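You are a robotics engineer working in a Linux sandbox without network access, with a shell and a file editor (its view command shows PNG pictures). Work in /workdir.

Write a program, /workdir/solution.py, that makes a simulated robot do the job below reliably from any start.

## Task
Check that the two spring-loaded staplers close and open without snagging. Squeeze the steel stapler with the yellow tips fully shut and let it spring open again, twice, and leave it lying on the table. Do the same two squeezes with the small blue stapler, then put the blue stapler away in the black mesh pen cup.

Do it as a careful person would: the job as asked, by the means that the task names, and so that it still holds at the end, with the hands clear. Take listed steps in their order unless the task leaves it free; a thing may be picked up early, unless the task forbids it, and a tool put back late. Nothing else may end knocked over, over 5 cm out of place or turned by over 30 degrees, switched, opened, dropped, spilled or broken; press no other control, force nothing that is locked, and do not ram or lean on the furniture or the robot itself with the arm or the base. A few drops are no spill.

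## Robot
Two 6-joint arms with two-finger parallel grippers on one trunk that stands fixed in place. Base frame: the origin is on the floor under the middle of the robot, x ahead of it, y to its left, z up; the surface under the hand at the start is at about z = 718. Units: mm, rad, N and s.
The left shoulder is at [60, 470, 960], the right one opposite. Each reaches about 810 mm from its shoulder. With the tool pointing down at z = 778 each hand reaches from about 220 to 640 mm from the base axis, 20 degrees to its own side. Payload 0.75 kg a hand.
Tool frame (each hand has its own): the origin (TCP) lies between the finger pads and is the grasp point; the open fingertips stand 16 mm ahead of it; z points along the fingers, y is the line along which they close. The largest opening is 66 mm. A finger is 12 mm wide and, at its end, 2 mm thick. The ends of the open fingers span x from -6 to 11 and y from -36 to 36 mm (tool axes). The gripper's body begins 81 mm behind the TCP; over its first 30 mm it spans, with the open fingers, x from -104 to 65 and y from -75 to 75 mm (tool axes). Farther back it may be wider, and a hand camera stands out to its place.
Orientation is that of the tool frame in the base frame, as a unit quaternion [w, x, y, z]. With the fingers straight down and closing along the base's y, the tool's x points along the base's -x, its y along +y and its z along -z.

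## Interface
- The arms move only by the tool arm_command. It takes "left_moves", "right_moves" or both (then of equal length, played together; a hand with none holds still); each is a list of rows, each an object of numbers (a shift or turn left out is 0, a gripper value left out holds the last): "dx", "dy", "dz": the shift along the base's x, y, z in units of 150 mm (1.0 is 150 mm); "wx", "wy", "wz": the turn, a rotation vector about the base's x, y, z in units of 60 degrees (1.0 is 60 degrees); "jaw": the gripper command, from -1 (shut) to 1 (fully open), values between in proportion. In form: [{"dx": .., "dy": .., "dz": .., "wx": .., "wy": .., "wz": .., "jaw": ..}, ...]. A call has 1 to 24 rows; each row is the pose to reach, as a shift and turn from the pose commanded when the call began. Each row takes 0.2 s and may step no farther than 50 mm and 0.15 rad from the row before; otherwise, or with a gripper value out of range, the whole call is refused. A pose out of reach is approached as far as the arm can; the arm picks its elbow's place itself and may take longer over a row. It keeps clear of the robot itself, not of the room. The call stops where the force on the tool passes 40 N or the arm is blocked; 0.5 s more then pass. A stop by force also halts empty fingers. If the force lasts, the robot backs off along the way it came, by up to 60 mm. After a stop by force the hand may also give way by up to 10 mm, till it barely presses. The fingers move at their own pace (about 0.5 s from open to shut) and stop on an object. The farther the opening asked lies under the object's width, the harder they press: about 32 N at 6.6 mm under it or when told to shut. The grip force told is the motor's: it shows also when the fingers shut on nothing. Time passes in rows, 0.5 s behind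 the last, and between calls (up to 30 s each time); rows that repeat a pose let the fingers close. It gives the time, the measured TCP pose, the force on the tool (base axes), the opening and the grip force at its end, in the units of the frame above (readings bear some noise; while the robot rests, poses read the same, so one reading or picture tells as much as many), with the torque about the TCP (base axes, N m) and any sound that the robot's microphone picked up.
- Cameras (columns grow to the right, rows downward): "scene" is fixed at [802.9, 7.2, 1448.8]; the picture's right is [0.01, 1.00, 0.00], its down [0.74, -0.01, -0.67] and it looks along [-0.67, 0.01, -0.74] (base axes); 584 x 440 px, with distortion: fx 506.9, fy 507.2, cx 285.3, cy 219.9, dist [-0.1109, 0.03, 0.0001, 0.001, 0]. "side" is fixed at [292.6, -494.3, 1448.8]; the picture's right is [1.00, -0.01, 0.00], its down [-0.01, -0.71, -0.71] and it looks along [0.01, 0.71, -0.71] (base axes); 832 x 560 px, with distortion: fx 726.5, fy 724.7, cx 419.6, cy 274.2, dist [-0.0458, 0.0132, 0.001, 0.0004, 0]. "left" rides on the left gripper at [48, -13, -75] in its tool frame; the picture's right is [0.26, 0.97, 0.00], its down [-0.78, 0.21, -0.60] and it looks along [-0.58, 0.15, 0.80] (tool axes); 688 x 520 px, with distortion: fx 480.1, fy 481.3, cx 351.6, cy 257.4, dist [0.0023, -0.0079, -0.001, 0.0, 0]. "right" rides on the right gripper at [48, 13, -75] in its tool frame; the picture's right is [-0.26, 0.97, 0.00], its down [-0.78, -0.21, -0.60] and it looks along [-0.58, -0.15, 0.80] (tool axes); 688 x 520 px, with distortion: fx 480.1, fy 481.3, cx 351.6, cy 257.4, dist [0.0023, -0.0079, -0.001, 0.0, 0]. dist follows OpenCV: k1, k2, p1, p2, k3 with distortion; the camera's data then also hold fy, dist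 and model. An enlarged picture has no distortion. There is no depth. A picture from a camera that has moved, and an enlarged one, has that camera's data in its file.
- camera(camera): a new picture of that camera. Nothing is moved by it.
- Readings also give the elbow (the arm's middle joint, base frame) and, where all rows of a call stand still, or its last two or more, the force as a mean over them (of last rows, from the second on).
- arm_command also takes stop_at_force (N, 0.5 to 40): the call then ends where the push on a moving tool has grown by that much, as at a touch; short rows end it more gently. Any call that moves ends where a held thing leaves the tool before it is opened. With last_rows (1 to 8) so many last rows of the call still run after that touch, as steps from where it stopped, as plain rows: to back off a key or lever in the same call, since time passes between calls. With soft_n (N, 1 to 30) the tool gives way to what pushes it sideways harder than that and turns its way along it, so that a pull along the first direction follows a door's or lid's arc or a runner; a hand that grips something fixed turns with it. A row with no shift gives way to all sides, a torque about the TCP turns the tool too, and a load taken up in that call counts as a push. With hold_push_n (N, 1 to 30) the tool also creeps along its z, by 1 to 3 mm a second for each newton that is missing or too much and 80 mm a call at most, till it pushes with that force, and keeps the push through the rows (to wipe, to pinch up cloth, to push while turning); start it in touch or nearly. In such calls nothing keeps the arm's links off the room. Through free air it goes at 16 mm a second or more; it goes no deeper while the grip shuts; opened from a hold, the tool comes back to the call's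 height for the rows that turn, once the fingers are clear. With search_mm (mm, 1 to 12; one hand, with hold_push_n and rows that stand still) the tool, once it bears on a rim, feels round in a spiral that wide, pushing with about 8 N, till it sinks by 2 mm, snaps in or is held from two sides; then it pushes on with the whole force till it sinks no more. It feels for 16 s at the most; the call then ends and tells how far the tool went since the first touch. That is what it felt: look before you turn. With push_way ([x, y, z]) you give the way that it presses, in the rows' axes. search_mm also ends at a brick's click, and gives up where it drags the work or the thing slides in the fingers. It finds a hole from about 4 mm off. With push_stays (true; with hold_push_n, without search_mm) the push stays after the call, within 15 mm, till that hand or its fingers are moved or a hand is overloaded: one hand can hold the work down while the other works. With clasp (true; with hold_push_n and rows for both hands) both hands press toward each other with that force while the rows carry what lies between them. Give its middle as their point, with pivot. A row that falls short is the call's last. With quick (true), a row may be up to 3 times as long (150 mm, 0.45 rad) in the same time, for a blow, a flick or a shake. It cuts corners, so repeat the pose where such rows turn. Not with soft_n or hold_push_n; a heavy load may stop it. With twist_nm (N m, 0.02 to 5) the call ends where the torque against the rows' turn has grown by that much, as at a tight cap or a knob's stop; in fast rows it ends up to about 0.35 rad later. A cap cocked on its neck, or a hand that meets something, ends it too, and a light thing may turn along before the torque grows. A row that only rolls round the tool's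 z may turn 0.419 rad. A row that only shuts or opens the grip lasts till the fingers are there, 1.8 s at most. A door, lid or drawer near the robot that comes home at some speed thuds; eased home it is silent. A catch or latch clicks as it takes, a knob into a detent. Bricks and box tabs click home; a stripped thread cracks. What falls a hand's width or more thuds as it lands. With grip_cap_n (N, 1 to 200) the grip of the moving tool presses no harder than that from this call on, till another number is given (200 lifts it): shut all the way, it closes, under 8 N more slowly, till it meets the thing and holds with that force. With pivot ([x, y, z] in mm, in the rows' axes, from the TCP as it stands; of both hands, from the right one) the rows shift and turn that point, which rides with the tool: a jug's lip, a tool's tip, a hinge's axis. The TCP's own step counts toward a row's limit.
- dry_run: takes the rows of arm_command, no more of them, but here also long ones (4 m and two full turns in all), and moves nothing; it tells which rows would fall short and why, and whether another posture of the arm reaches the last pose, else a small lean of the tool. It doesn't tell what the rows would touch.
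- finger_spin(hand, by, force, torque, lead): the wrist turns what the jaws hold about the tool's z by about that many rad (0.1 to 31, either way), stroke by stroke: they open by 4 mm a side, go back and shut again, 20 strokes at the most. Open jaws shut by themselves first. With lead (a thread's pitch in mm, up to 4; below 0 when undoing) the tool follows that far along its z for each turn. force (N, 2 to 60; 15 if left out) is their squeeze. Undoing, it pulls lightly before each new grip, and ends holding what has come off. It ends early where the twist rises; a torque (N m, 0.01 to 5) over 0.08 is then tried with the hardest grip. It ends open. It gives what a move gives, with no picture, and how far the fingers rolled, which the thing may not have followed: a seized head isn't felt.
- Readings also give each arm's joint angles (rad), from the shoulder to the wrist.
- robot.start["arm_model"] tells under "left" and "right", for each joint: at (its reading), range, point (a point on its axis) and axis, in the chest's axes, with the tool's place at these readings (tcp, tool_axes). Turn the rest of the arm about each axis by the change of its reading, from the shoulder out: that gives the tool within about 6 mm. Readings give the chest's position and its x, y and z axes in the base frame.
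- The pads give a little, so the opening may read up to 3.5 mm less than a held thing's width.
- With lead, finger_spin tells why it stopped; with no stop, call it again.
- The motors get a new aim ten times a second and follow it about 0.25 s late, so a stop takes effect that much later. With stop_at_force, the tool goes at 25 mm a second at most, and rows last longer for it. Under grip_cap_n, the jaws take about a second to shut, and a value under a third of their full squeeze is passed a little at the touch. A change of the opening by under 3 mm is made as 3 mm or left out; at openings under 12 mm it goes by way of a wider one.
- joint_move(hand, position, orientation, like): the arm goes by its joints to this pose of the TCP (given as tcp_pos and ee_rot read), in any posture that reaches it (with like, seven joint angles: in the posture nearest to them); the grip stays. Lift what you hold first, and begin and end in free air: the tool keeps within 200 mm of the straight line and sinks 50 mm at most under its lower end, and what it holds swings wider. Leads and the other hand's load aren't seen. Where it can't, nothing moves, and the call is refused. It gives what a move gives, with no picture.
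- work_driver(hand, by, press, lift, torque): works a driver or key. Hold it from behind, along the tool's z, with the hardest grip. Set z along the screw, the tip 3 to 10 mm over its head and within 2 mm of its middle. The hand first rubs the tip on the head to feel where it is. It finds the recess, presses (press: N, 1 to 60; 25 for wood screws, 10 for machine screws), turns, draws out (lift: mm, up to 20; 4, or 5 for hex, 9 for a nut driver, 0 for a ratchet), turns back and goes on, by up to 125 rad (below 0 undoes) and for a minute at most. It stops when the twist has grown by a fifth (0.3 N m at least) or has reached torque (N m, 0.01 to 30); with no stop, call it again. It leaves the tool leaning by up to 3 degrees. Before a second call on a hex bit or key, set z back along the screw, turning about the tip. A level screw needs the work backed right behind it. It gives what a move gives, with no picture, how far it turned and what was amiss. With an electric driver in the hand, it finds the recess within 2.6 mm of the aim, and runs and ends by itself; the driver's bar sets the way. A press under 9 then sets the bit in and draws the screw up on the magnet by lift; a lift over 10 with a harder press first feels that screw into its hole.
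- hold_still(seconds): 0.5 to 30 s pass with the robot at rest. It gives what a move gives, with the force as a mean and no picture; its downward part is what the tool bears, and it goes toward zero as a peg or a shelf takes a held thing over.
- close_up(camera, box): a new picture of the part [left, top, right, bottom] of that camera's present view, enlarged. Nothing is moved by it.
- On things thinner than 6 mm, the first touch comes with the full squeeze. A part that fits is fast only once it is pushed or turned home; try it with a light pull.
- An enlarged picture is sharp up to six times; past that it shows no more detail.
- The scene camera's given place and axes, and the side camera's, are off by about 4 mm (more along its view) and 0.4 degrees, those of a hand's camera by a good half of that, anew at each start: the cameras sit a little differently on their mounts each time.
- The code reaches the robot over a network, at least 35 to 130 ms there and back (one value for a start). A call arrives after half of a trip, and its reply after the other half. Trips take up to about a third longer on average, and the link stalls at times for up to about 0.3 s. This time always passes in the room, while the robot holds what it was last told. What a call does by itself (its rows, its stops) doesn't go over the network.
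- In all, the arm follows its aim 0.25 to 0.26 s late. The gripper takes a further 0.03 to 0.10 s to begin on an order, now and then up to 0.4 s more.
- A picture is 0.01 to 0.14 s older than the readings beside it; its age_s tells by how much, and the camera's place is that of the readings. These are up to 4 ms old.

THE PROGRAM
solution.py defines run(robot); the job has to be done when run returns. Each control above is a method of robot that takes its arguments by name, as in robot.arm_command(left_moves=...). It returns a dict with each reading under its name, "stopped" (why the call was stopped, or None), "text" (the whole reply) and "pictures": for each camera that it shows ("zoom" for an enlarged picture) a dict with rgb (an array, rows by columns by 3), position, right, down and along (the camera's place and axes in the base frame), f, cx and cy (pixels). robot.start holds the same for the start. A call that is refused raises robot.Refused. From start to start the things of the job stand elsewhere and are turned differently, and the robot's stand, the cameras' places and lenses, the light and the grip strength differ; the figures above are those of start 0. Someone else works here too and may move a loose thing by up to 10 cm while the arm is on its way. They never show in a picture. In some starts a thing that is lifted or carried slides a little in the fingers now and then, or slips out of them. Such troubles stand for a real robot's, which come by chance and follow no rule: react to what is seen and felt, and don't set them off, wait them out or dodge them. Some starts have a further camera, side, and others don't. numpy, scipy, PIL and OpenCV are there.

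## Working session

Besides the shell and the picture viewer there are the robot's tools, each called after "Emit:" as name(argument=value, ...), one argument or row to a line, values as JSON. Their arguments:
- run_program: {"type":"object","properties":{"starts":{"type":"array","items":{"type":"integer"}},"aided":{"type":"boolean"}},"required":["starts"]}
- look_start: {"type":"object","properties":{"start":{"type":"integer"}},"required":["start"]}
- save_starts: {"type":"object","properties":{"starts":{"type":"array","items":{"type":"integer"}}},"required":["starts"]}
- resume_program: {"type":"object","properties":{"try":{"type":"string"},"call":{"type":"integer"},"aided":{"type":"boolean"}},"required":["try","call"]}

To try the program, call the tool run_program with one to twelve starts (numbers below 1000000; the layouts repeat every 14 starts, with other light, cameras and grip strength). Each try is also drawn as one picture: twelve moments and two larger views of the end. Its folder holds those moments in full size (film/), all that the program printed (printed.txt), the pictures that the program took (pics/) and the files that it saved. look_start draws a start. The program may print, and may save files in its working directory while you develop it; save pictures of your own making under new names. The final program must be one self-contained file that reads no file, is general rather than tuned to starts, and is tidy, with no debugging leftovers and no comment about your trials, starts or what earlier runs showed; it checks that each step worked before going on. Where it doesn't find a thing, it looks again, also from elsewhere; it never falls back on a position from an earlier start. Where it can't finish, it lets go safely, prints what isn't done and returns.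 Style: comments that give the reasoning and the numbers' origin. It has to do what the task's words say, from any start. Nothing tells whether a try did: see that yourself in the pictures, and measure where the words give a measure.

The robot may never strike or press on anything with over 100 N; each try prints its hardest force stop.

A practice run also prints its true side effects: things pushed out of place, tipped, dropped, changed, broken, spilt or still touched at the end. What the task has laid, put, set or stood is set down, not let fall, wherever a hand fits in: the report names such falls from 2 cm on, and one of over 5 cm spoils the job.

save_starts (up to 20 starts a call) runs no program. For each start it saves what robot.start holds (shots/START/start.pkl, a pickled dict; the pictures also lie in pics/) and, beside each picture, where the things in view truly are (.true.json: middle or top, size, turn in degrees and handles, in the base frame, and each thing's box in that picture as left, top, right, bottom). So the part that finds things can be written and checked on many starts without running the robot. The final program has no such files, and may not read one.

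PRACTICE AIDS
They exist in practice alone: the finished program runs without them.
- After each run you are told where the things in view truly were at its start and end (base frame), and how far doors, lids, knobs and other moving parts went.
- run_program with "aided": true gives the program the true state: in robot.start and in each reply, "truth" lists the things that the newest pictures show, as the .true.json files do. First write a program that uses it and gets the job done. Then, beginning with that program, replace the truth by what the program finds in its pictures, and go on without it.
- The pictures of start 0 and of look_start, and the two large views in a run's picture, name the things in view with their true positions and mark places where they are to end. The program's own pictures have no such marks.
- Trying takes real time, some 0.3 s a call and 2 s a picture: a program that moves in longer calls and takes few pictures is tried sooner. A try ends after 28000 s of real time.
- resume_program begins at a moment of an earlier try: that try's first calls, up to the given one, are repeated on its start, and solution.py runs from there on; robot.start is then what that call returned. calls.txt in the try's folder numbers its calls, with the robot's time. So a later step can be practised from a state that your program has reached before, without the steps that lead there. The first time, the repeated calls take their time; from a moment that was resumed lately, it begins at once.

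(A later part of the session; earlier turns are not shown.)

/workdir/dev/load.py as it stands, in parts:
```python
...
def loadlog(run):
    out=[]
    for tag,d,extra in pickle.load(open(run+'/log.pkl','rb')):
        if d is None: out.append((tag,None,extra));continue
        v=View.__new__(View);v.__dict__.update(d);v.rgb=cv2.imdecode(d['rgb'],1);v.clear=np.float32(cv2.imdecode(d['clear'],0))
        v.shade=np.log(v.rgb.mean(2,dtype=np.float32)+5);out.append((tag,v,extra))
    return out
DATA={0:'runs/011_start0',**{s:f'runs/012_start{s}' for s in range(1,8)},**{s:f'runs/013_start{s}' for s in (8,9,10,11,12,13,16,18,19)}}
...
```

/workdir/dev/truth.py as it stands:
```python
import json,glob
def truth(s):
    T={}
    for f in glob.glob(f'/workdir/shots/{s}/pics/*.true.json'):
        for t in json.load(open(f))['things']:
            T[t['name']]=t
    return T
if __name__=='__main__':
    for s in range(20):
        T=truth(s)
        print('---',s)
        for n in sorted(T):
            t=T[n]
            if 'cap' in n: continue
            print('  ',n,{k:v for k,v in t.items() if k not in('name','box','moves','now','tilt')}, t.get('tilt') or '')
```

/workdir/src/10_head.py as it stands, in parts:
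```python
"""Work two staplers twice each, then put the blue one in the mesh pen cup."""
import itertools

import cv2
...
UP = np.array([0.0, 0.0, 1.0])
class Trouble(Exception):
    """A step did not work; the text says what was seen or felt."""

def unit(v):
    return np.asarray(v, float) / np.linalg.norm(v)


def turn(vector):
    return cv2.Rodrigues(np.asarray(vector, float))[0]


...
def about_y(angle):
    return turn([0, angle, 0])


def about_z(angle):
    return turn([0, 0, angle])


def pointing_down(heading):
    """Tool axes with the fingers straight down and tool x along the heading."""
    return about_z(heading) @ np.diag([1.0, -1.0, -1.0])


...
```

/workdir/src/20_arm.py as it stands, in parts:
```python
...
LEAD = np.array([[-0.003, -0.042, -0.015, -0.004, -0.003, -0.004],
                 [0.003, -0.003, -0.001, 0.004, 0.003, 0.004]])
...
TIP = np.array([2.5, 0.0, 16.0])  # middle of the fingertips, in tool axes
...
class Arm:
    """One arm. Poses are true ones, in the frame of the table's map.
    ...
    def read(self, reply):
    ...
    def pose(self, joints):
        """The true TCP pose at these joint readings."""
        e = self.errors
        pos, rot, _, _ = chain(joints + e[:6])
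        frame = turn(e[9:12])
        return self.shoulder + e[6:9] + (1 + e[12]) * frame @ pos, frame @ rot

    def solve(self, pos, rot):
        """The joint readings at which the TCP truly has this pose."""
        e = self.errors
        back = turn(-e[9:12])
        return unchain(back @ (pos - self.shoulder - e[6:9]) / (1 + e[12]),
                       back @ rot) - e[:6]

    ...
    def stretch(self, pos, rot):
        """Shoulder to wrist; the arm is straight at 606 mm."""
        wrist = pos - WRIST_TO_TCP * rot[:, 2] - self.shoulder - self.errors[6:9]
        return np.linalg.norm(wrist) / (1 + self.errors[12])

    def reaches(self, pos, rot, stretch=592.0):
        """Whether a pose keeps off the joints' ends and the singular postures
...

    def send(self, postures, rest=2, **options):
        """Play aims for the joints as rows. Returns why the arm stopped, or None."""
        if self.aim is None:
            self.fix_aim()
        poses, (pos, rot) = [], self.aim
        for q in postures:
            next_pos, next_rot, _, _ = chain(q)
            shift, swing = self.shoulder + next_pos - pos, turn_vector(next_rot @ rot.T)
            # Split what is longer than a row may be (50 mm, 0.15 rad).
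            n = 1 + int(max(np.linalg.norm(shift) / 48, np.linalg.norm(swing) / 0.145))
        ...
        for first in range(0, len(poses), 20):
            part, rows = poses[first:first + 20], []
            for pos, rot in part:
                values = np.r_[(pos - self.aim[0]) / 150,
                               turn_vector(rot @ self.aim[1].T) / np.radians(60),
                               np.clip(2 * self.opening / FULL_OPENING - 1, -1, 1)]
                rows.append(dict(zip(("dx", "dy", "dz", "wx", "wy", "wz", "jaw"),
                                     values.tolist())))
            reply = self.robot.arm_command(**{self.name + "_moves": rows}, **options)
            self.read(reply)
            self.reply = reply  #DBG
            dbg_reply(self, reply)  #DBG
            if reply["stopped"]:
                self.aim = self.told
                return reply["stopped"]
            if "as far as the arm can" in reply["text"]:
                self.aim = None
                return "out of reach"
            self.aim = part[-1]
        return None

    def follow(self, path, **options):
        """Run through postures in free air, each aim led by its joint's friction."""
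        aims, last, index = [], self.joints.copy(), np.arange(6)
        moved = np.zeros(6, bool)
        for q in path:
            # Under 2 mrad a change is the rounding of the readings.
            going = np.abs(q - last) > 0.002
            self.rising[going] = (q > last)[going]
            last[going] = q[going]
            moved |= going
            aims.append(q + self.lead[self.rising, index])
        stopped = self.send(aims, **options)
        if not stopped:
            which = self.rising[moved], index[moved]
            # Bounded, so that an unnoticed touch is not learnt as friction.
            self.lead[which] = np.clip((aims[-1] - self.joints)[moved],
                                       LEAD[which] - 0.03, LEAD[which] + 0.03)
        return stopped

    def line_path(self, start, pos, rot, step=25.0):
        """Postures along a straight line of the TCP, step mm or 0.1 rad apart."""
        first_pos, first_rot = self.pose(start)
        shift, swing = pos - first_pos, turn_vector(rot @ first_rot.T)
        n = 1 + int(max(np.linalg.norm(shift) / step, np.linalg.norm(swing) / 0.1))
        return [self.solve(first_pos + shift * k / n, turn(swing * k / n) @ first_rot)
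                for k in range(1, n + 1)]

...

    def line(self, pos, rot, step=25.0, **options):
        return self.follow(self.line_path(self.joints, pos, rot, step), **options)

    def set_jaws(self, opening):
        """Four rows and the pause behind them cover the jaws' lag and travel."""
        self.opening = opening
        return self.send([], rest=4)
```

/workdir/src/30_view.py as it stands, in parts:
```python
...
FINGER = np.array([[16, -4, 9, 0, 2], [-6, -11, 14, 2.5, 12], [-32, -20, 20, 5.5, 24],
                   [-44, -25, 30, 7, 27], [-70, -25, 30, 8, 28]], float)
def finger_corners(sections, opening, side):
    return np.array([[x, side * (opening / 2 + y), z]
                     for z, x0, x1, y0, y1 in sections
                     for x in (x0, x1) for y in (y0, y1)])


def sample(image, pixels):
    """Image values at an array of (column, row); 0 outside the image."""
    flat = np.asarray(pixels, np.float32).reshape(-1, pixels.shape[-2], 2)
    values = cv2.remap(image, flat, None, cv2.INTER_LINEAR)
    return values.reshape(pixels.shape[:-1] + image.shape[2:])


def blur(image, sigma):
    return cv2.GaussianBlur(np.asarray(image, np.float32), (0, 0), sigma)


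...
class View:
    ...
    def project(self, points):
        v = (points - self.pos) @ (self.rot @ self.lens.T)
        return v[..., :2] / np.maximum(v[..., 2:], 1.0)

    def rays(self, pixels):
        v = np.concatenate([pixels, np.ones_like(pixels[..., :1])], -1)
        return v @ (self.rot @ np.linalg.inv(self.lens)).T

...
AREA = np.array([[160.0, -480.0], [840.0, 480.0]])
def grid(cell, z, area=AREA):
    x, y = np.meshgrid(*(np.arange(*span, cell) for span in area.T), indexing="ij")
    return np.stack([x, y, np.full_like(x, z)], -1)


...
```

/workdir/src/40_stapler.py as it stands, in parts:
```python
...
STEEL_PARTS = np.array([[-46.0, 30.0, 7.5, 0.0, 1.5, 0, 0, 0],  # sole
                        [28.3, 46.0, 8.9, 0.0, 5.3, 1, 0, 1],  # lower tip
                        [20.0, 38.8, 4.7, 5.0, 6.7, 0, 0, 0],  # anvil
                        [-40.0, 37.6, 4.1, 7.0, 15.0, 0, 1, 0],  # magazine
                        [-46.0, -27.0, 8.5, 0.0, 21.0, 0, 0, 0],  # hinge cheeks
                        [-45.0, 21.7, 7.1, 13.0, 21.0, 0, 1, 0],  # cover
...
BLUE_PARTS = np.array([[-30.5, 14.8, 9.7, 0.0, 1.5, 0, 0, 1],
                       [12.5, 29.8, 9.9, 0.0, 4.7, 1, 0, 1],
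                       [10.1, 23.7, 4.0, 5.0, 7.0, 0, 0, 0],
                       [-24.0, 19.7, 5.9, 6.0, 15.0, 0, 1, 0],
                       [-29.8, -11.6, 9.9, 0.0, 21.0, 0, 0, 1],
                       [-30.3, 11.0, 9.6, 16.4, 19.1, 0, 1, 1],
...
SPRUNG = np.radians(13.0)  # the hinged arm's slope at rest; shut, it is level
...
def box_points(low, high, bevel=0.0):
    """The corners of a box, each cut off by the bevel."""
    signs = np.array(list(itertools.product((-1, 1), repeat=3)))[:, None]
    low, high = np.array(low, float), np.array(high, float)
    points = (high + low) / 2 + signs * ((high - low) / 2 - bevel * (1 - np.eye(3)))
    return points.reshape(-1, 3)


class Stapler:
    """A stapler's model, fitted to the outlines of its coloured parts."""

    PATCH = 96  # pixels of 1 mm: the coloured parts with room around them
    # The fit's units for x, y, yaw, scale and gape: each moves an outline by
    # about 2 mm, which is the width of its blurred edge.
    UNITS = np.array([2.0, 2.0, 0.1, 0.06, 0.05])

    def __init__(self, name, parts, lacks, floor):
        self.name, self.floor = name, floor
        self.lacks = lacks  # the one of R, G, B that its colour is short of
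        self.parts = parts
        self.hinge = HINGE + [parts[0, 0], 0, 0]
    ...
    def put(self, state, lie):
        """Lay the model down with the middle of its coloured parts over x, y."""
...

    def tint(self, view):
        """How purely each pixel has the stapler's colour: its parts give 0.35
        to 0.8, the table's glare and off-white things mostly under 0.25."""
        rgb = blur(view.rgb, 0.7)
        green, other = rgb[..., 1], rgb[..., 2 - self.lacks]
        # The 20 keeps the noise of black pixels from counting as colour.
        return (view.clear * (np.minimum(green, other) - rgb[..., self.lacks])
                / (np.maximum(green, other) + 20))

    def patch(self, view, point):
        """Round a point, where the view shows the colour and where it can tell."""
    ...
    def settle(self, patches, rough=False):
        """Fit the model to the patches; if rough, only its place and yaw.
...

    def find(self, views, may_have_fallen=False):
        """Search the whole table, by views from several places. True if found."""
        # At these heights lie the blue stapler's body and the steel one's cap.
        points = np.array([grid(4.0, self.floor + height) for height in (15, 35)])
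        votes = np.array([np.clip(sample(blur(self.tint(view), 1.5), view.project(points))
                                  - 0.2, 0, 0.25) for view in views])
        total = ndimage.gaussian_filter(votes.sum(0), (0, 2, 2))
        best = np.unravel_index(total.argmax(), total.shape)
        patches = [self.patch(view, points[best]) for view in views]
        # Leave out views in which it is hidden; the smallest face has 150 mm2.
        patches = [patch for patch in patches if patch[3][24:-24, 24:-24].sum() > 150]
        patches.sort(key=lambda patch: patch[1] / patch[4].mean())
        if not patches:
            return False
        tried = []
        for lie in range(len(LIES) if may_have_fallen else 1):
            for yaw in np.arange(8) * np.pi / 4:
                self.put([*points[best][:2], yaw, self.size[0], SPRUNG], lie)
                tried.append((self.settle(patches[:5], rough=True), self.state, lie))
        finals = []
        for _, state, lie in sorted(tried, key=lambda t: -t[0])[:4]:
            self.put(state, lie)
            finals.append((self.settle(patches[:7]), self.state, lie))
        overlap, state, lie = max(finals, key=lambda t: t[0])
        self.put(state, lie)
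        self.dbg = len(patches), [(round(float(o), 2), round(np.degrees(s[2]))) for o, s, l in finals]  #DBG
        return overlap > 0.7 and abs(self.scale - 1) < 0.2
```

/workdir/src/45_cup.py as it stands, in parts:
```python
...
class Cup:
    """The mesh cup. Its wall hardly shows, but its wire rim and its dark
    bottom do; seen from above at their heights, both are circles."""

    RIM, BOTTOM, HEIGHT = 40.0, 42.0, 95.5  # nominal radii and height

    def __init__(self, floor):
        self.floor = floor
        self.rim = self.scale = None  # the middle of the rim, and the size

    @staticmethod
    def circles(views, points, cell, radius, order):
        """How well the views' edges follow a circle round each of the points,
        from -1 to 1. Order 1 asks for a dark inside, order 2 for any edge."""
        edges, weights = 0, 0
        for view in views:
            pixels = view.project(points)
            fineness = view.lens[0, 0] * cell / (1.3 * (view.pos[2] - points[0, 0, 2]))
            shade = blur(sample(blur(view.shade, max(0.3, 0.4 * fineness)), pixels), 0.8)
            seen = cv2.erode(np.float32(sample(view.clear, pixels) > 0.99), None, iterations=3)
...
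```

View /tmp/m.png

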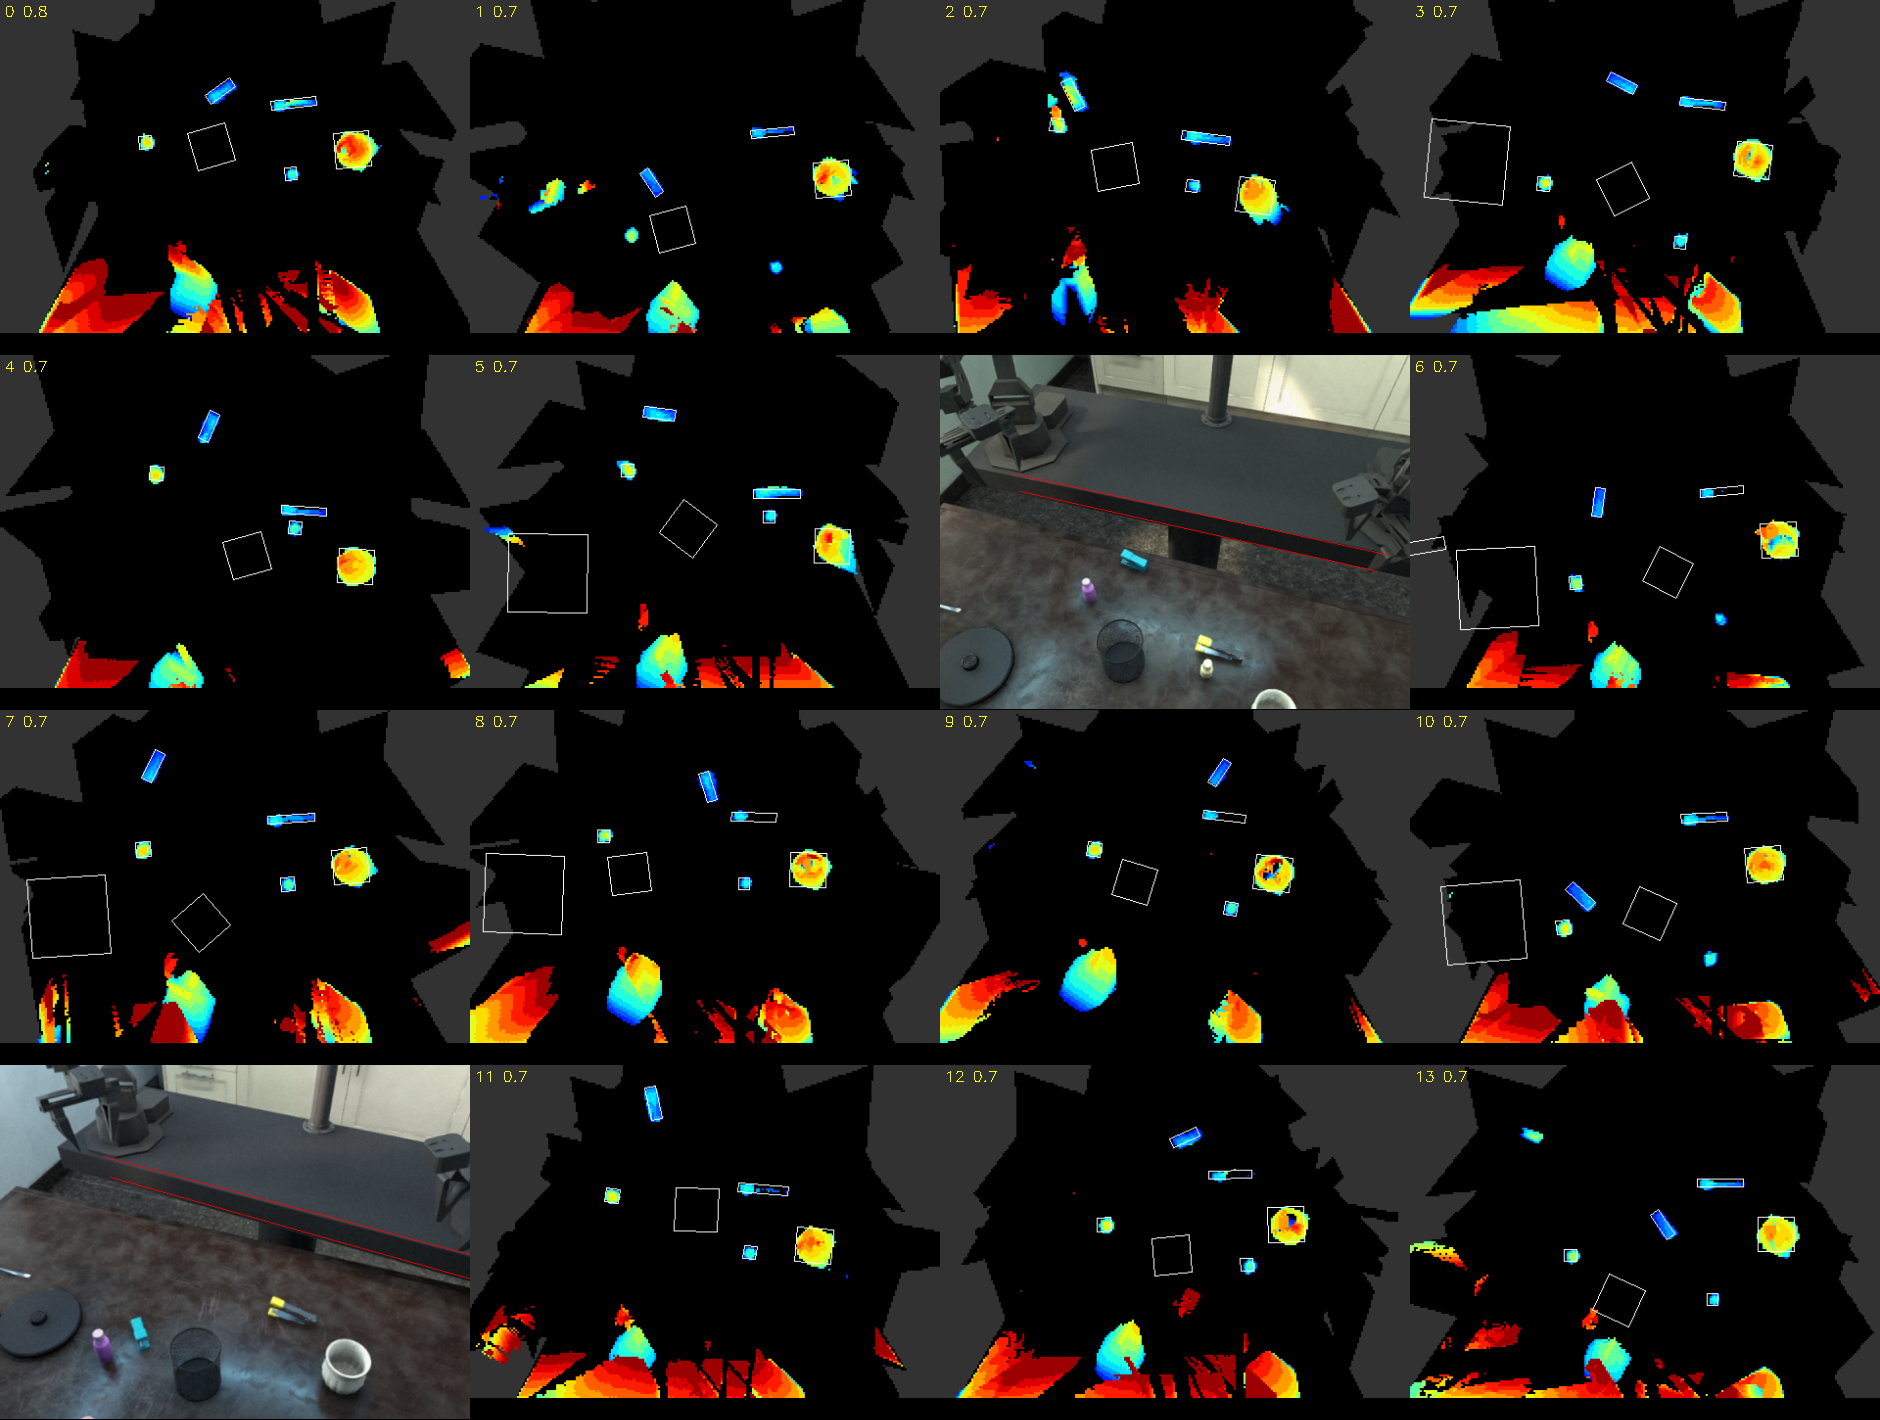

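```bash
cd /workdir && python3 - <<'E'
p='src/40_stapler.py';s=open(p).read()
s=s.replace('''    def tint(self, view):''','''    def point(self, local, gape=0.0):
        """Where a point of the model lies; one on the hinged arm, at this gape."""
        swung = about_y(-gape) @ (local - self.hinge) + self.hinge
        return self.origin + self.scale * self.rot @ swung

    def spot(self, gape):
        """Where a thumb would press: on the cap, 10 mm behind its nose."""
        return self.point([self.parts[-1, 1] - 10, 0, self.parts[-1, 4]], gape)

    def distance(self, points):
        """From the box round the stapler."""
        local, own = points @ self.rot, self.points.reshape(-1, 3) @ self.rot
        return np.linalg.norm(local - np.clip(local, own.min(0), own.max(0)), axis=-1)

    def tint(self, view):''')
s=s.replace('''    def find(self, views, may_have_fallen=False):
        """Search the whole table, by views from several places. True if found."""
        # At these heights lie the blue stapler's body and the steel one's cap.
        points = np.array([grid(4.0, self.floor + height) for height in (15, 35)])
        votes = np.array([np.clip(sample(blur(self.tint(view), 1.5), view.project(points))
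                                  - 0.2, 0, 0.25) for view in views])
        total = ndimage.gaussian_filter(votes.sum(0), (0, 2, 2))
        best = np.unravel_index(total.argmax(), total.shape)
        patches = [self.patch(view, points[best]) for view in views]
''','''    def sighted(self, views, heights):
        """Where most views show the colour, and how many of them do."""
        points = np.array([grid(4.0, self.floor + height) for height in heights])
        tints = np.array([sample(blur(self.tint(view), 1.5), view.project(points))
                          for view in views])
        # Smoothed over 8 mm, so that the middle of a large patch wins.
        votes = ndimage.gaussian_filter(np.clip((tints - 0.18) / 0.25, 0, 1), (0, 0, 2, 2))
        votes = votes.reshape(len(views), -1)
        best = votes.sum(0).argmax()
        return points.reshape(-1, 3)[best], np.sum(votes[:, best] > 0.1)

    def find(self, views, may_have_fallen):
        """Search the whole table, by views from several places. True if found."""
        # At these heights lie the blue stapler's body and the steel one's cap.
        place, _ = self.sighted(views, (15, 35))
        patches = [self.patch(view, place) for view in views]
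''')
s=s.replace("self.put([*points[best][:2], yaw","self.put([*place[:2], yaw")
s=s.replace('''        return overlap > 0.7 and abs(self.scale - 1) < 0.2
''','''        found = overlap > self.MATCH and abs(self.scale - 1) < 0.2
        if found:
            self.size = self.scale, 0.02
        return found
''')
s=s.replace('''    # The fit's units for''','''    MATCH = 0.7  # outlines overlap by 0.8 to 0.97 where the model fits
    # The fit's units for''')
open(p,'w').write(s)

p='src/20_arm.py';s=open(p).read()
s=s.replace('''    def set_jaws(self, opening):''','''    def exactly(self, pos, rot, step=12.0):
        """Go there slowly, and make up for what friction left over 1.2 mm."""
        for _ in range(3):
            self.line(pos, rot, step)
            if np.linalg.norm(pos + rot @ TIP - self.tip) < 1.2:
                break

    def set_jaws(self, opening):''')
s=s.replace('''        """Play aims for the joints as rows. Returns why the arm stopped, or None."""''','''        """Play aims for the joints as rows; the last is repeated, to settle."""''')
s=s.replace('''                return reply["stopped"]
''','''                raise Stopped(f"the {self.name} arm stopped: {reply['stopped']}")
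''')
s=s.replace('''                return "out of reach"
            self.aim = part[-1]
        return None
''','''                raise Stopped(f"the {self.name} arm fell short of its aim")
            self.aim = part[-1]
''')
s=s.replace('''        stopped = self.send(aims, **options)
        if not stopped:
            which = self.rising[moved], index[moved]
            # Bounded, so that an unnoticed touch is not learnt as friction.
            self.lead[which] = np.clip((aims[-1] - self.joints)[moved],
                                       LEAD[which] - 0.03, LEAD[which] + 0.03)
        return stopped
''','''        self.send(aims)
        which = self.rising[moved], index[moved]
        # Bounded, so that an unnoticed touch is not learnt as friction.
        self.lead[which] = np.clip((aims[-1] - self.joints)[moved],
                                   LEAD[which] - 0.03, LEAD[which] + 0.03)
''')
s=s.replace("def follow(self, path, **options):","def follow(self, path):").replace("def send(self, postures, rest=2, **options):","def send(self, postures, rest=2):").replace(''': rows}, **options)''',''': rows})''')
s=s.replace('''    def line(self, pos, rot, step=25.0, **options):
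        return self.follow(self.line_path(self.joints, pos, rot, step), **options)''','''    def line(self, pos, rot, step=25.0):
        self.follow(self.line_path(self.joints, pos, rot, step))''')
s=s.replace("        return self.send([], rest=4)","        self.send([], rest=4)")
open(p,'w').write(s)
p='src/10_head.py';s=open(p).read()
s=s.replace('''def unit(v):''','''class Stopped(Trouble):
    """An arm did not finish its move."""


def unit(v):''')
open(p,'w').write(s)
E
cat > src/50_room.py <<'E'
# --------------------------------------------------------------------------
# Free space
# --------------------------------------------------------------------------

def lattice(corners, spacing):
    """Points that fill the solid between eight corners."""
    points = np.reshape(corners, (2, 2, 2, 3))
    for _ in range(3):
        count = 2 + int(np.abs(points[1] - points[0]).max() / spacing)
        points = np.linspace(points[0], points[1], count, axis=2)
    return points.reshape(-1, 3)


@functools.lru_cache(maxsize=None)
def finger_points(opening):
    return np.concatenate([lattice(finger_corners(FINGER[k:k + 2], opening, side), 9)
                           for side in (-1, 1) for k in range(len(FINGER) - 1)])


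# The hand behind its fingers, in tool axes, as stated and as pictures show
# it: the fingers' rail, the camera, the bracket opposite, motor and wrist.
BODY = np.concatenate([lattice(box_points(low, high)[::3], 16) for low, high in (
    ([-25, -75, -125], [30, 75, -71]), ([30, -25, -100], [65, 25, -72]),
    ([-110, -25, -135], [-25, 25, -88]), ([-45, -45, -240], [45, 45, -125]))])
BEAM = np.array([172.0, 833.0])  # x and z of the front top edge of the robot's beam


class Room:
    """How far a hand keeps from the things on the table and from the robot."""

    CELL = 4.0
    TALL = 104.0  # the cups and bottles within reach are lower than this

    def __init__(self, views, floor, staplers, cup):
        self.floor, self.staplers, self.cup = floor, staplers, cup
        heights = self.clutter(views)
        for stapler in staplers:  # known by their models, with 8 mm of blur round them
            heights[stapler.distance(grid(self.CELL, floor + 10)) < 8] = 0
        levels = np.arange(0, self.TALL + 60, self.CELL)
        free = levels >= heights[..., None]
        free[0, 0, 0] = False  # the distances need one obstacle at least
        self.field = ndimage.distance_transform_edt(free) * self.CELL

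    def clutter(self, views):
        """Height map of all that is brighter or more colourful than the table.
        Glare is so too, but it lies elsewhere in every view and is outvoted."""
        heights = np.arange(16, self.TALL, 8)
        points = np.array([grid(self.CELL, self.floor + height) for height in heights])
        seen = hits = 0
        for view in views:
            pixels = view.project(points)
            clear = sample(view.clear, pixels) > 0.99
            if clear[0].any():
                rgb = np.log(blur(view.rgb, 1) + 10)
                rgb -= np.median(sample(rgb, pixels[0])[clear[0]], axis=0)
                # The table's own veins stay under these contrasts.
                thing = (rgb.max(2) > 0.5) | (np.ptp(rgb, axis=2) > 0.4)
                seen = seen + clear
                hits = hits + clear * sample(np.float32(thing), pixels)
        solid = (seen >= 3) & (hits >= 0.8 * seen)
        # Real things stand on the table; what floats is a chance crossing of rays.
        solid &= np.cumsum(solid, 0) >= 0.6 * np.cumsum(np.ones(solid.shape), 0)
        return (solid * (heights[:, None, None] + 8)).max(0)

    def distance(self, points, ignore):
        """From each point to the nearest thing but the ignored ones."""
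        index = np.round((points - [*AREA[0], self.floor]) / self.CELL).astype(int)
        gaps = [self.field[tuple(np.clip(index, 0, np.array(self.field.shape) - 1).T)],
                np.linalg.norm(np.maximum(points[:, ::2] - BEAM, 0), axis=1)]
        gaps += [thing.distance(points) for thing in (*self.staplers, self.cup)
                 if thing not in ignore]
        return np.min(gaps, 0)

    def clearance(self, pos, rot, opening, ignore=()):
        """The hand's least gap at a pose. Its body is less exactly known, by
        5 mm, and stays 25 mm over the table for flat dark things."""
        fingers, body = pos + finger_points(opening) @ rot.T, pos + BODY @ rot.T
        return min(self.distance(fingers, ignore).min(),
                   self.distance(body, ignore).min() - 5,
                   4 * (body[:, 2].min() - self.floor - 25))


E
python3 - <<'E'
p='/workdir/src/45_cup.py';s=open(p).read()
s=s.replace('''    @staticmethod
    def circles''','''    def distance(self, points):
        """From the cup, taken as solid."""
        out = np.linalg.norm((points - self.rim)[:, :2], axis=1) - self.scale * self.BOTTOM
        return np.hypot(np.maximum(out, 0), np.maximum(points[:, 2] - self.rim[2], 0))

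    @staticmethod
    def circles''')
open(p,'w').write(s)
p='/workdir/src/10_head.py';s=open(p).read()
s=s.replace("import itertools\n","import collections\nimport functools\nimport itertools\n")
open(p,'w').write(s)
E
cat > src/60_plan.py <<'E'
# --------------------------------------------------------------------------
# Choosing poses
# --------------------------------------------------------------------------

CRUISE = 150.0  # fingertips over the table on the way: 45 mm over the tallest cup
GRASP_OPENING = 42.0  # 10 mm of play on either side of the blue stapler
RELEASE_PLAY = 9.0  # the pads' stated give of 3.5 mm, and some mm a side
TIP_CORNERS = np.concatenate([finger_corners(FINGER[:1], 0, side) for side in (-1, 1)])

# A pose of one arm; of several, the one with the least cost is taken.
Plan = collections.namedtuple("Plan", "cost arm pos rot")


def cheapest(plans, what):
    if not plans:
        raise Trouble(f"no arm has the reach and the room to {what}")
    return min(plans, key=lambda plan: plan.cost)


def leaning(arm, point, lean, aside=0.0):
    """The turn that tips a hand at this point outward, away from its shoulder."""
    outward = about_z(aside) @ unit((point - arm.shoulder) * [1, 1, 0])
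    return turn(lean * np.cross(outward, UP))


def crowding(gap):
    """Cost of a gap to the nearest thing: none from 20 mm on, steep below the
    5 mm by which the hand may stray."""
    return 0.08 * max(20 - gap, 0) ** 2 + 10 * max(5 - gap, 0)


def straining(arm, pos, rot):
    """Cost of a stretched arm, whose friction shows as a large false force."""
    return 0.004 * max(arm.stretch(pos, rot) - 510, 0) ** 2


def lowest_tip(rot):
    """The point of the shut fingertips that meets a level face, in tool axes.
    Corners within about 1 mm of the lowest share the load, as the pads give."""
    share = np.exp(-TIP_CORNERS @ rot[2])
    return share @ TIP_CORNERS / share.sum()


def raised(pos, rot, floor):
    """The TCP's place straight above, at the height for travelling."""
    return pos + UP * max(floor + CRUISE - (pos + rot @ TIP)[2], 0)


def plan_look(arm, point, floor, near):
    """A pose at travelling height whose camera sees the point from above and
    past the fingers, as near as may be to the joint angles given."""
    sight = unit([-0.34, 0, 0.94])  # from the camera, just clear of the fingertips
    plans = []
    for heading, lean in itertools.product(np.arange(12) * np.pi / 6, (0, 0.2, 0.4, 0.6)):
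        rot = leaning(arm, point, lean) @ pointing_down(heading)
        slant = -(rot @ sight)[2]
        if slant > 0.75:
            pos = point - rot @ [48, 0, -75]  # the camera's stated place
            pos = pos - rot @ sight * (raised(pos, rot, floor) - pos)[2] / slant
            if arm.reaches(pos, rot) and pos[0] > BEAM[0] + 45:
                cost = (np.linalg.norm(arm.solve(pos, rot) - near) + 10 * (1 - slant)
                        + 0.1 * straining(arm, pos, rot))
                plans.append(Plan(cost, arm, pos, rot))
    return cheapest(plans, "take a close look")


def plan_press(arms, room, stapler):
    """Shut fingers on the stapler's cap. The hand leans only in its arm's
    plane, since the forearm's roll is far too soft to bear the push."""
    spot, plans = stapler.spot(0), []
    for arm, lean, twist in itertools.product(
            arms, np.radians([-24, -16, -8, 0, 6, 12, 18, 26, 34, 42]),
            np.arange(16) * np.pi / 8):
        rot = leaning(arm, spot, lean) @ pointing_down(stapler.yaw + twist)
        pos = spot - rot @ lowest_tip(rot)
        if arm.reaches(pos, rot) and arm.reaches(raised(pos, rot, room.floor), rot):
            gap = room.clearance(pos, rot, 0.0, [stapler])
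            # The fingers' edge across the cap keeps the stapler from rolling
            # over, and the camera then sees the gape from the side.
            cost = (crowding(gap) + straining(arm, pos, rot) + 80 * lean ** 2
                    + 8 * np.cos(twist) ** 2)
            if gap > 0:
                plans.append(Plan(cost, arm, pos, rot))
    return cheapest(plans, f"press the {stapler.name}")


def depth_in_cup(points, cup):
    """Where the TCP goes to bring these points, given from it, deepest into
    the cup: 6 mm clear of the rim's wire, which is 4 mm thick, and the bottom."""
    radius = cup.scale * cup.RIM - 8
    points = np.float32(points[np.argsort(points[:, 2])])
    fits = 1
    fails = np.searchsorted(points[:, 2], points[0, 2] + cup.scale * cup.HEIGHT - 10)
    while fails - fits > 1:
        count = (fits + fails) // 2
        if cv2.minEnclosingCircle(points[:count, :2])[1] < radius:
            fits = count
        else:
            fails = count
    middle = cv2.minEnclosingCircle(points[:fits, :2])[0]
    # What doesn't fit in has to stay 3 mm over the rim.
    return cup.rim - [*middle, points[fits - 1, 2] - 3]


def plan_release(arm, room, stapler, held):
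    """The pose that holds the stapler lowest in the cup. held: its points in
    tool axes. The cost is mainly how far its middle has left to sink, in mm."""
    cup, plans = room.cup, []
    opening = round(21 * stapler.scale + RELEASE_PLAY - 2)
    inside = np.concatenate([held, finger_edges(opening)])
    # Turned so that the stapler hangs on the low side of the leaning hand.
    outward = cup.rim - arm.shoulder
    heading = np.arctan2(outward[1], outward[0]) + (np.pi if held[:, 0].mean() > 0 else 0)
    for lean, aside, twist in itertools.product(
            np.radians([0, 10, 20, 28, 36, 44, 52, 60]), (0, -0.4, 0.4, -0.8, 0.8),
            (0, -0.45, 0.45)):
        rot = leaning(arm, cup.rim, lean, aside) @ pointing_down(heading + aside + twist)
        pos = depth_in_cup(inside @ rot.T, cup)
        if arm.reaches(pos, rot) and arm.reaches(over_cup(pos, rot, held, cup), rot):
            gap = room.clearance(pos, rot, opening, [stapler, cup])
            gap = min(gap, cup.distance(pos + BODY @ rot.T).min())
            heights = pos[2] + held @ rot[2] - room.floor
            cost = ((heights.mean() + heights.min()) / 2 + crowding(gap)
                    + 0.5 * straining(arm, pos, rot) + 2 * abs(aside) + 5 * abs(twist))
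            if gap > 0:
                plans.append(Plan(cost, arm, pos, rot))
    return cheapest(plans, "reach into the cup")


@functools.lru_cache(maxsize=None)
def finger_edges(opening):
    """Points about 2 mm apart along the fingers' outer edges."""
    corners = np.array([finger_corners(FINGER, opening, side)[1::2] for side in (-1, 1)])
    return np.linspace(corners[:, :-2], corners[:, 2:], 12).reshape(-1, 3)


def over_cup(pos, rot, held, cup):
    """The TCP's place straight above, with all 25 mm clear of the rim."""
    lowest = pos[2] + min((held @ rot[2]).min(), TIP @ rot[2])
    return pos + UP * (cup.rim[2] + 25 - lowest)


def grips(stapler):
    """Where to hold the stapler by an end, so that the rest of it hangs into
    the cup: the point, the level way from it to the other end, and a cost."""
    forward = about_z(stapler.yaw)[:, 0]
    # The hinge's cheeks are broad and rigid, and 21 mm across however it lies.
    found = [(stapler.point([stapler.parts[0, 0] + 12, 0, 11]), forward, 0)]
    if stapler.lie == 0:  # the cap's sides are low, so they are second choice
        found.append((stapler.point([stapler.parts[-1, 1] - 13, 0, 17], SPRUNG), -forward, 15))
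    return found


def backed_off(pos, rot):
    """Where a grasp begins: with the fingertips clear of the stapler."""
    return pos - 35 * rot[:, 2] + 10 * UP


def plan_grasp(arms, room, stapler):
    """The grasp, by either arm and at any slant, that ends deepest in the cup."""
    plans = []
    for arm, (point, way, cost), slant, flip in itertools.product(
            arms, grips(stapler), np.radians([-25, -12, 0, 10, 20, 30, 40]), (0, np.pi)):
        heading = np.arctan2(way[1], way[0]) + flip
        # Leaning sideways gains reach, but the jaws then roll the stapler.
        for roll in (0, -0.15, 0.15, -0.3, 0.3):
            rot = turn(roll * way) @ turn(slant * np.cross(way, UP)) @ pointing_down(heading)
            pos = point - rot @ TIP
            start = backed_off(pos, rot)
            if not all(arm.reaches(p, rot) for p in (pos, start, raised(start, rot, room.floor))):
                continue
            gap = min(room.clearance(p, rot, GRASP_OPENING, [stapler]) for p in (pos, start))
            if gap > 0:
                held = (stapler.points.reshape(-1, 3) - pos) @ rot
                with contextlib.suppress(Trouble):
                    plans.append(Plan(cost + crowding(gap) + 0.5 * straining(arm, pos, rot)
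                                      + 300 * roll ** 2
                                      + plan_release(arm, room, stapler, held).cost,
                                      arm, pos, rot))
                if gap > 12:
                    break
    return cheapest(plans, f"take the {stapler.name} to the cup")


E
sed -i 's/^import collections$/import collections\nimport contextlib/' src/10_head.py
cat >> dev/load.py <<'E'
def mkarm(s,name):
    S=pickle.load(open(f'/workdir/shots/{s}/start.pkl','rb'));return Arm(types.SimpleNamespace(start=S),name)
def world(s):
    L=loadlog(DATA[s]);z=[e for t,v,e in L if t=='z'][0];V=[v for t,v,e in L if t in('fixed','survey')]
    st=Stapler('steel',STEEL_PARTS,2,z);bl=Stapler('blue',BLUE_PARTS,0,z);c=Cup(z)
    assert st.find(V,False) and bl.find(V,False) and c.find(V),(st.dbg,bl.dbg)
    return [mkarm(s,'left'),mkarm(s,'right')],Room(V,z,(st,bl),c),st,bl,c
def tilt(r): return round(np.degrees(np.arccos(np.clip(-r[2,2],-1,1))))
E
cat > /tmp/a.py <<'E'
exec(open('dev/load.py').read())
W={}
for s in range(14):
    W[s]=arms,room,st,bl,c=world(s);t0=time.time();o=[]
    for x in (st,bl):
        p=plan_press(arms,room,x);o.append(f'{p.arm.name[0]} c{p.cost:.0f} t{tilt(p.rot)} D{p.arm.stretch(p.pos,p.rot):.0f} g{room.clearance(p.pos,p.rot,0.,[x]):.0f} x{abs(p.rot[:,0]@x.rot[:,0]):.1f} |')
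    t1=time.time();p=plan_grasp(arms,room,bl);held=(bl.points.reshape(-1,3)-p.pos)@p.rot;r=plan_release(p.arm,room,bl,held);h=r.pos[2]+held@r.rot[2]-room.floor
    print(s,*o,f'{t1-t0:.1f}s {time.time()-t1:.1f}s',f'{p.arm.name[0]} c{p.cost:.0f} t{tilt(p.rot)} roll{p.rot[2,1]:.2f} end{(p.pos+p.rot@TIP-bl.origin)@bl.rot[:,0]:.0f} hx{held[:,0].mean():.0f} D{p.arm.stretch(p.pos,p.rot):.0f} g{room.clearance(p.pos,p.rot,42.,[bl]):.0f} | t{tilt(r.rot)} D{r.arm.stretch(r.pos,r.rot):.0f} g{room.clearance(r.pos,r.rot,28.,[bl,c]):.0f} low{h.min()-4:.0f} mid{h.mean()-18:.0f} tipdepth{c.rim[2]-(r.pos+r.rot@TIP)[2]:.0f}',r.arm.solve(r.pos,r.rot)[3:])
pickle.dump(W,open('/tmp/W.pkl','wb'))
E
python3 /tmp/a.py
```

```text
Traceback (most recent call last):
  File "/tmp/a.py", line 7, in <module>
    t1=time.time();p=plan_grasp(arms,room,bl);held=(bl.points.reshape(-1,3)-p.pos)@p.rot;r=plan_release(p.arm,room,bl,held);h=r.pos[2]+held@r.rot[2]-room.floor
                     ~~~~~~~~~~^^^^^^^^^^^^^^
  File "/workdir/src/60_plan.py", line 178, in plan_grasp
    + plan_release(arm, room, stapler, held).cost,
      ~~~~~~~~~~~~^^^^^^^^^^^^^^^^^^^^^^^^^^
  File "/workdir/src/60_plan.py", line 118, in plan_release
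    pos = depth_in_cup(inside @ rot.T, cup)
  File "/workdir/src/60_plan.py", line 96, in depth_in_cup
    if cv2.minEnclosingCircle(points[:count, :2])[1] < radius:
       ~~~~~~~~~~~~~~~~~~~~~~^^^^^^^^^^^^^^^^^^^^
cv2.error: OpenCV(4.12.0) /io/opencv/modules/imgproc/src/shapedescr.cpp:201: error: (-215:Assertion failed) count >= 0 && (depth == CV_32F || depth == CV_32S) in function 'minEnclosingCircle'
```

```bash
cd /workdir && python3 - <<'E'
p='src/60_plan.py';s=open(p).read()
a=s.index("    points = np.float32(points[np.argsort");b=s.index("def plan_release")
s=s[:a]+'''    points = points[np.argsort(points[:, 2])]
    level = np.ascontiguousarray(points[:, :2], np.float32)
    fits = 1
    fails = np.searchsorted(points[:, 2], points[0, 2] + cup.scale * cup.HEIGHT - 10)
    while fails - fits > 1:
        count = (fits + fails) // 2
        if cv2.minEnclosingCircle(level[:count])[1] < radius:
            fits = count
        else:
            fails = count
    # What doesn't fit in has to stay 3 mm over the rim.
    return cup.rim - [*cv2.minEnclosingCircle(level[:fits])[0], points[fits - 1, 2] - 3]


'''+s[b:]
open(p,'w').write(s)
E
python3 /tmp/a.py
```

```text
0 l c0 t0 D495 g34 x0.0 | r c1 t6 D502 g19 x0.0 | 0.2s 2.8s l c57 t20 roll-0.00 end-19 hx-17 D486 g32 | t44 D530 g50 low37 mid53 tipdepth7 [0.8 0.5 2. ]
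1 l c0 t0 D520 g68 x0.0 | r c5 t12 D528 g36 x0.0 | 0.1s 0.4s r c76 t12 roll-0.00 end-18 hx22 D568 g31 | t60 D547 g29 low48 mid61 tipdepth-3 [ 1.4  0.4 -1.7]
2 l c7 t12 D537 g55 x0.0 | r c0 t0 D416 g23 x0.0 | 0.1s 2.7s r c63 t31 roll-0.15 end-19 hx-17 D291 g12 | t28 D485 g69 low30 mid48 tipdepth18 [-0.4  0.6 -2.4]
3 l c0 t0 D494 g71 x0.0 | r c0 t0 D520 g54 x0.0 | 0.2s 2.0s r c57 t20 roll0.00 end-19 hx-17 D411 g45 | t36 D539 g35 low35 mid51 tipdepth10 [0.5 0.6 2.3]
4 l c5 t6 D532 g16 x0.4 | r c0 t0 D482 g32 x0.0 | 0.1s 1.4s r c62 t30 roll-0.00 end-19 hx21 D520 g21 | t52 D562 g74 low38 mid53 tipdepth5 [-0.   0.3  0. ]
5 l c1 t0 D521 g24 x0.0 | r c0 t0 D417 g34 x0.0 | 0.1s 2.0s r c53 t20 roll0.00 end-20 hx23 D525 g30 | t36 D522 g71 low33 mid50 tipdepth15 [-0.   0.5  0. ]
6 l c0 t0 D514 g61 x0.0 | r c4 t12 D519 g85 x0.0 | 0.1s 0.7s r c82 t40 roll0.00 end-18 hx-13 D469 g51 | t52 D587 g90 low50 mid64 tipdepth-8 [ 0.   0.4 -2.7]
7 l c0 t0 D508 g72 x0.0 | r c0 t0 D372 g38 x0.0 | 0.1s 1.5s r c72 t10 roll0.00 end16 hx14 D384 g31 | t36 D547 g63 low34 mid53 tipdepth10 [-0.   0.6  0. ]
8 l c0 t0 D511 g36 x0.0 | l c1 t0 D522 g38 x0.0 | 0.2s 2.0s r c59 t20 roll0.00 end15 hx-5 D484 g21 | t10 D507 g71 low26 mid38 tipdepth21 [-0.1  0.9 -2.7]
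9 l c0 t0 D509 g48 x0.0 | l c0 t0 D460 g45 x0.0 | 0.2s 1.6s l c70 t0 roll0.00 end-17 hx-17 D429 g28 | t60 D564 g43 low45 mid59 tipdepth-2 [1.3 0.5 1.6]
10 l c0 t0 D501 g69 x0.0 | r c12 t18 D544 g29 x0.0 | 0.1s 0.5s r c62 t30 roll-0.00 end-19 hx21 D466 g35 | t44 D575 g84 low34 mid50 tipdepth10 [-0.   0.5  0. ]
11 l c3 t6 D509 g16 x0.4 | r c85 t16 D446 g1 x1.0 | 0.1s 1.9s r c47 t40 roll0.00 end-21 hx-16 D520 g20 | t20 D548 g64 low23 mid42 tipdepth26 [0.2 0.9 2.6]
12 l c0 t0 D503 g67 x0.0 | l c1 t6 D506 g22 x0.0 | 0.2s 1.8s l c60 t20 roll-0.00 end-17 hx-16 D422 g26 | t52 D544 g40 low39 mid53 tipdepth2 [1.1 0.4 1.8]
13 l c0 t0 D488 g74 x0.0 | l c14 t18 D548 g41 x0.0 | 0.1s 0.8s r c65 t30 roll0.00 end-19 hx21 D543 g57 | t52 D568 g35 low37 mid53 tipdepth6 [-0.   0.3  0. ]
```

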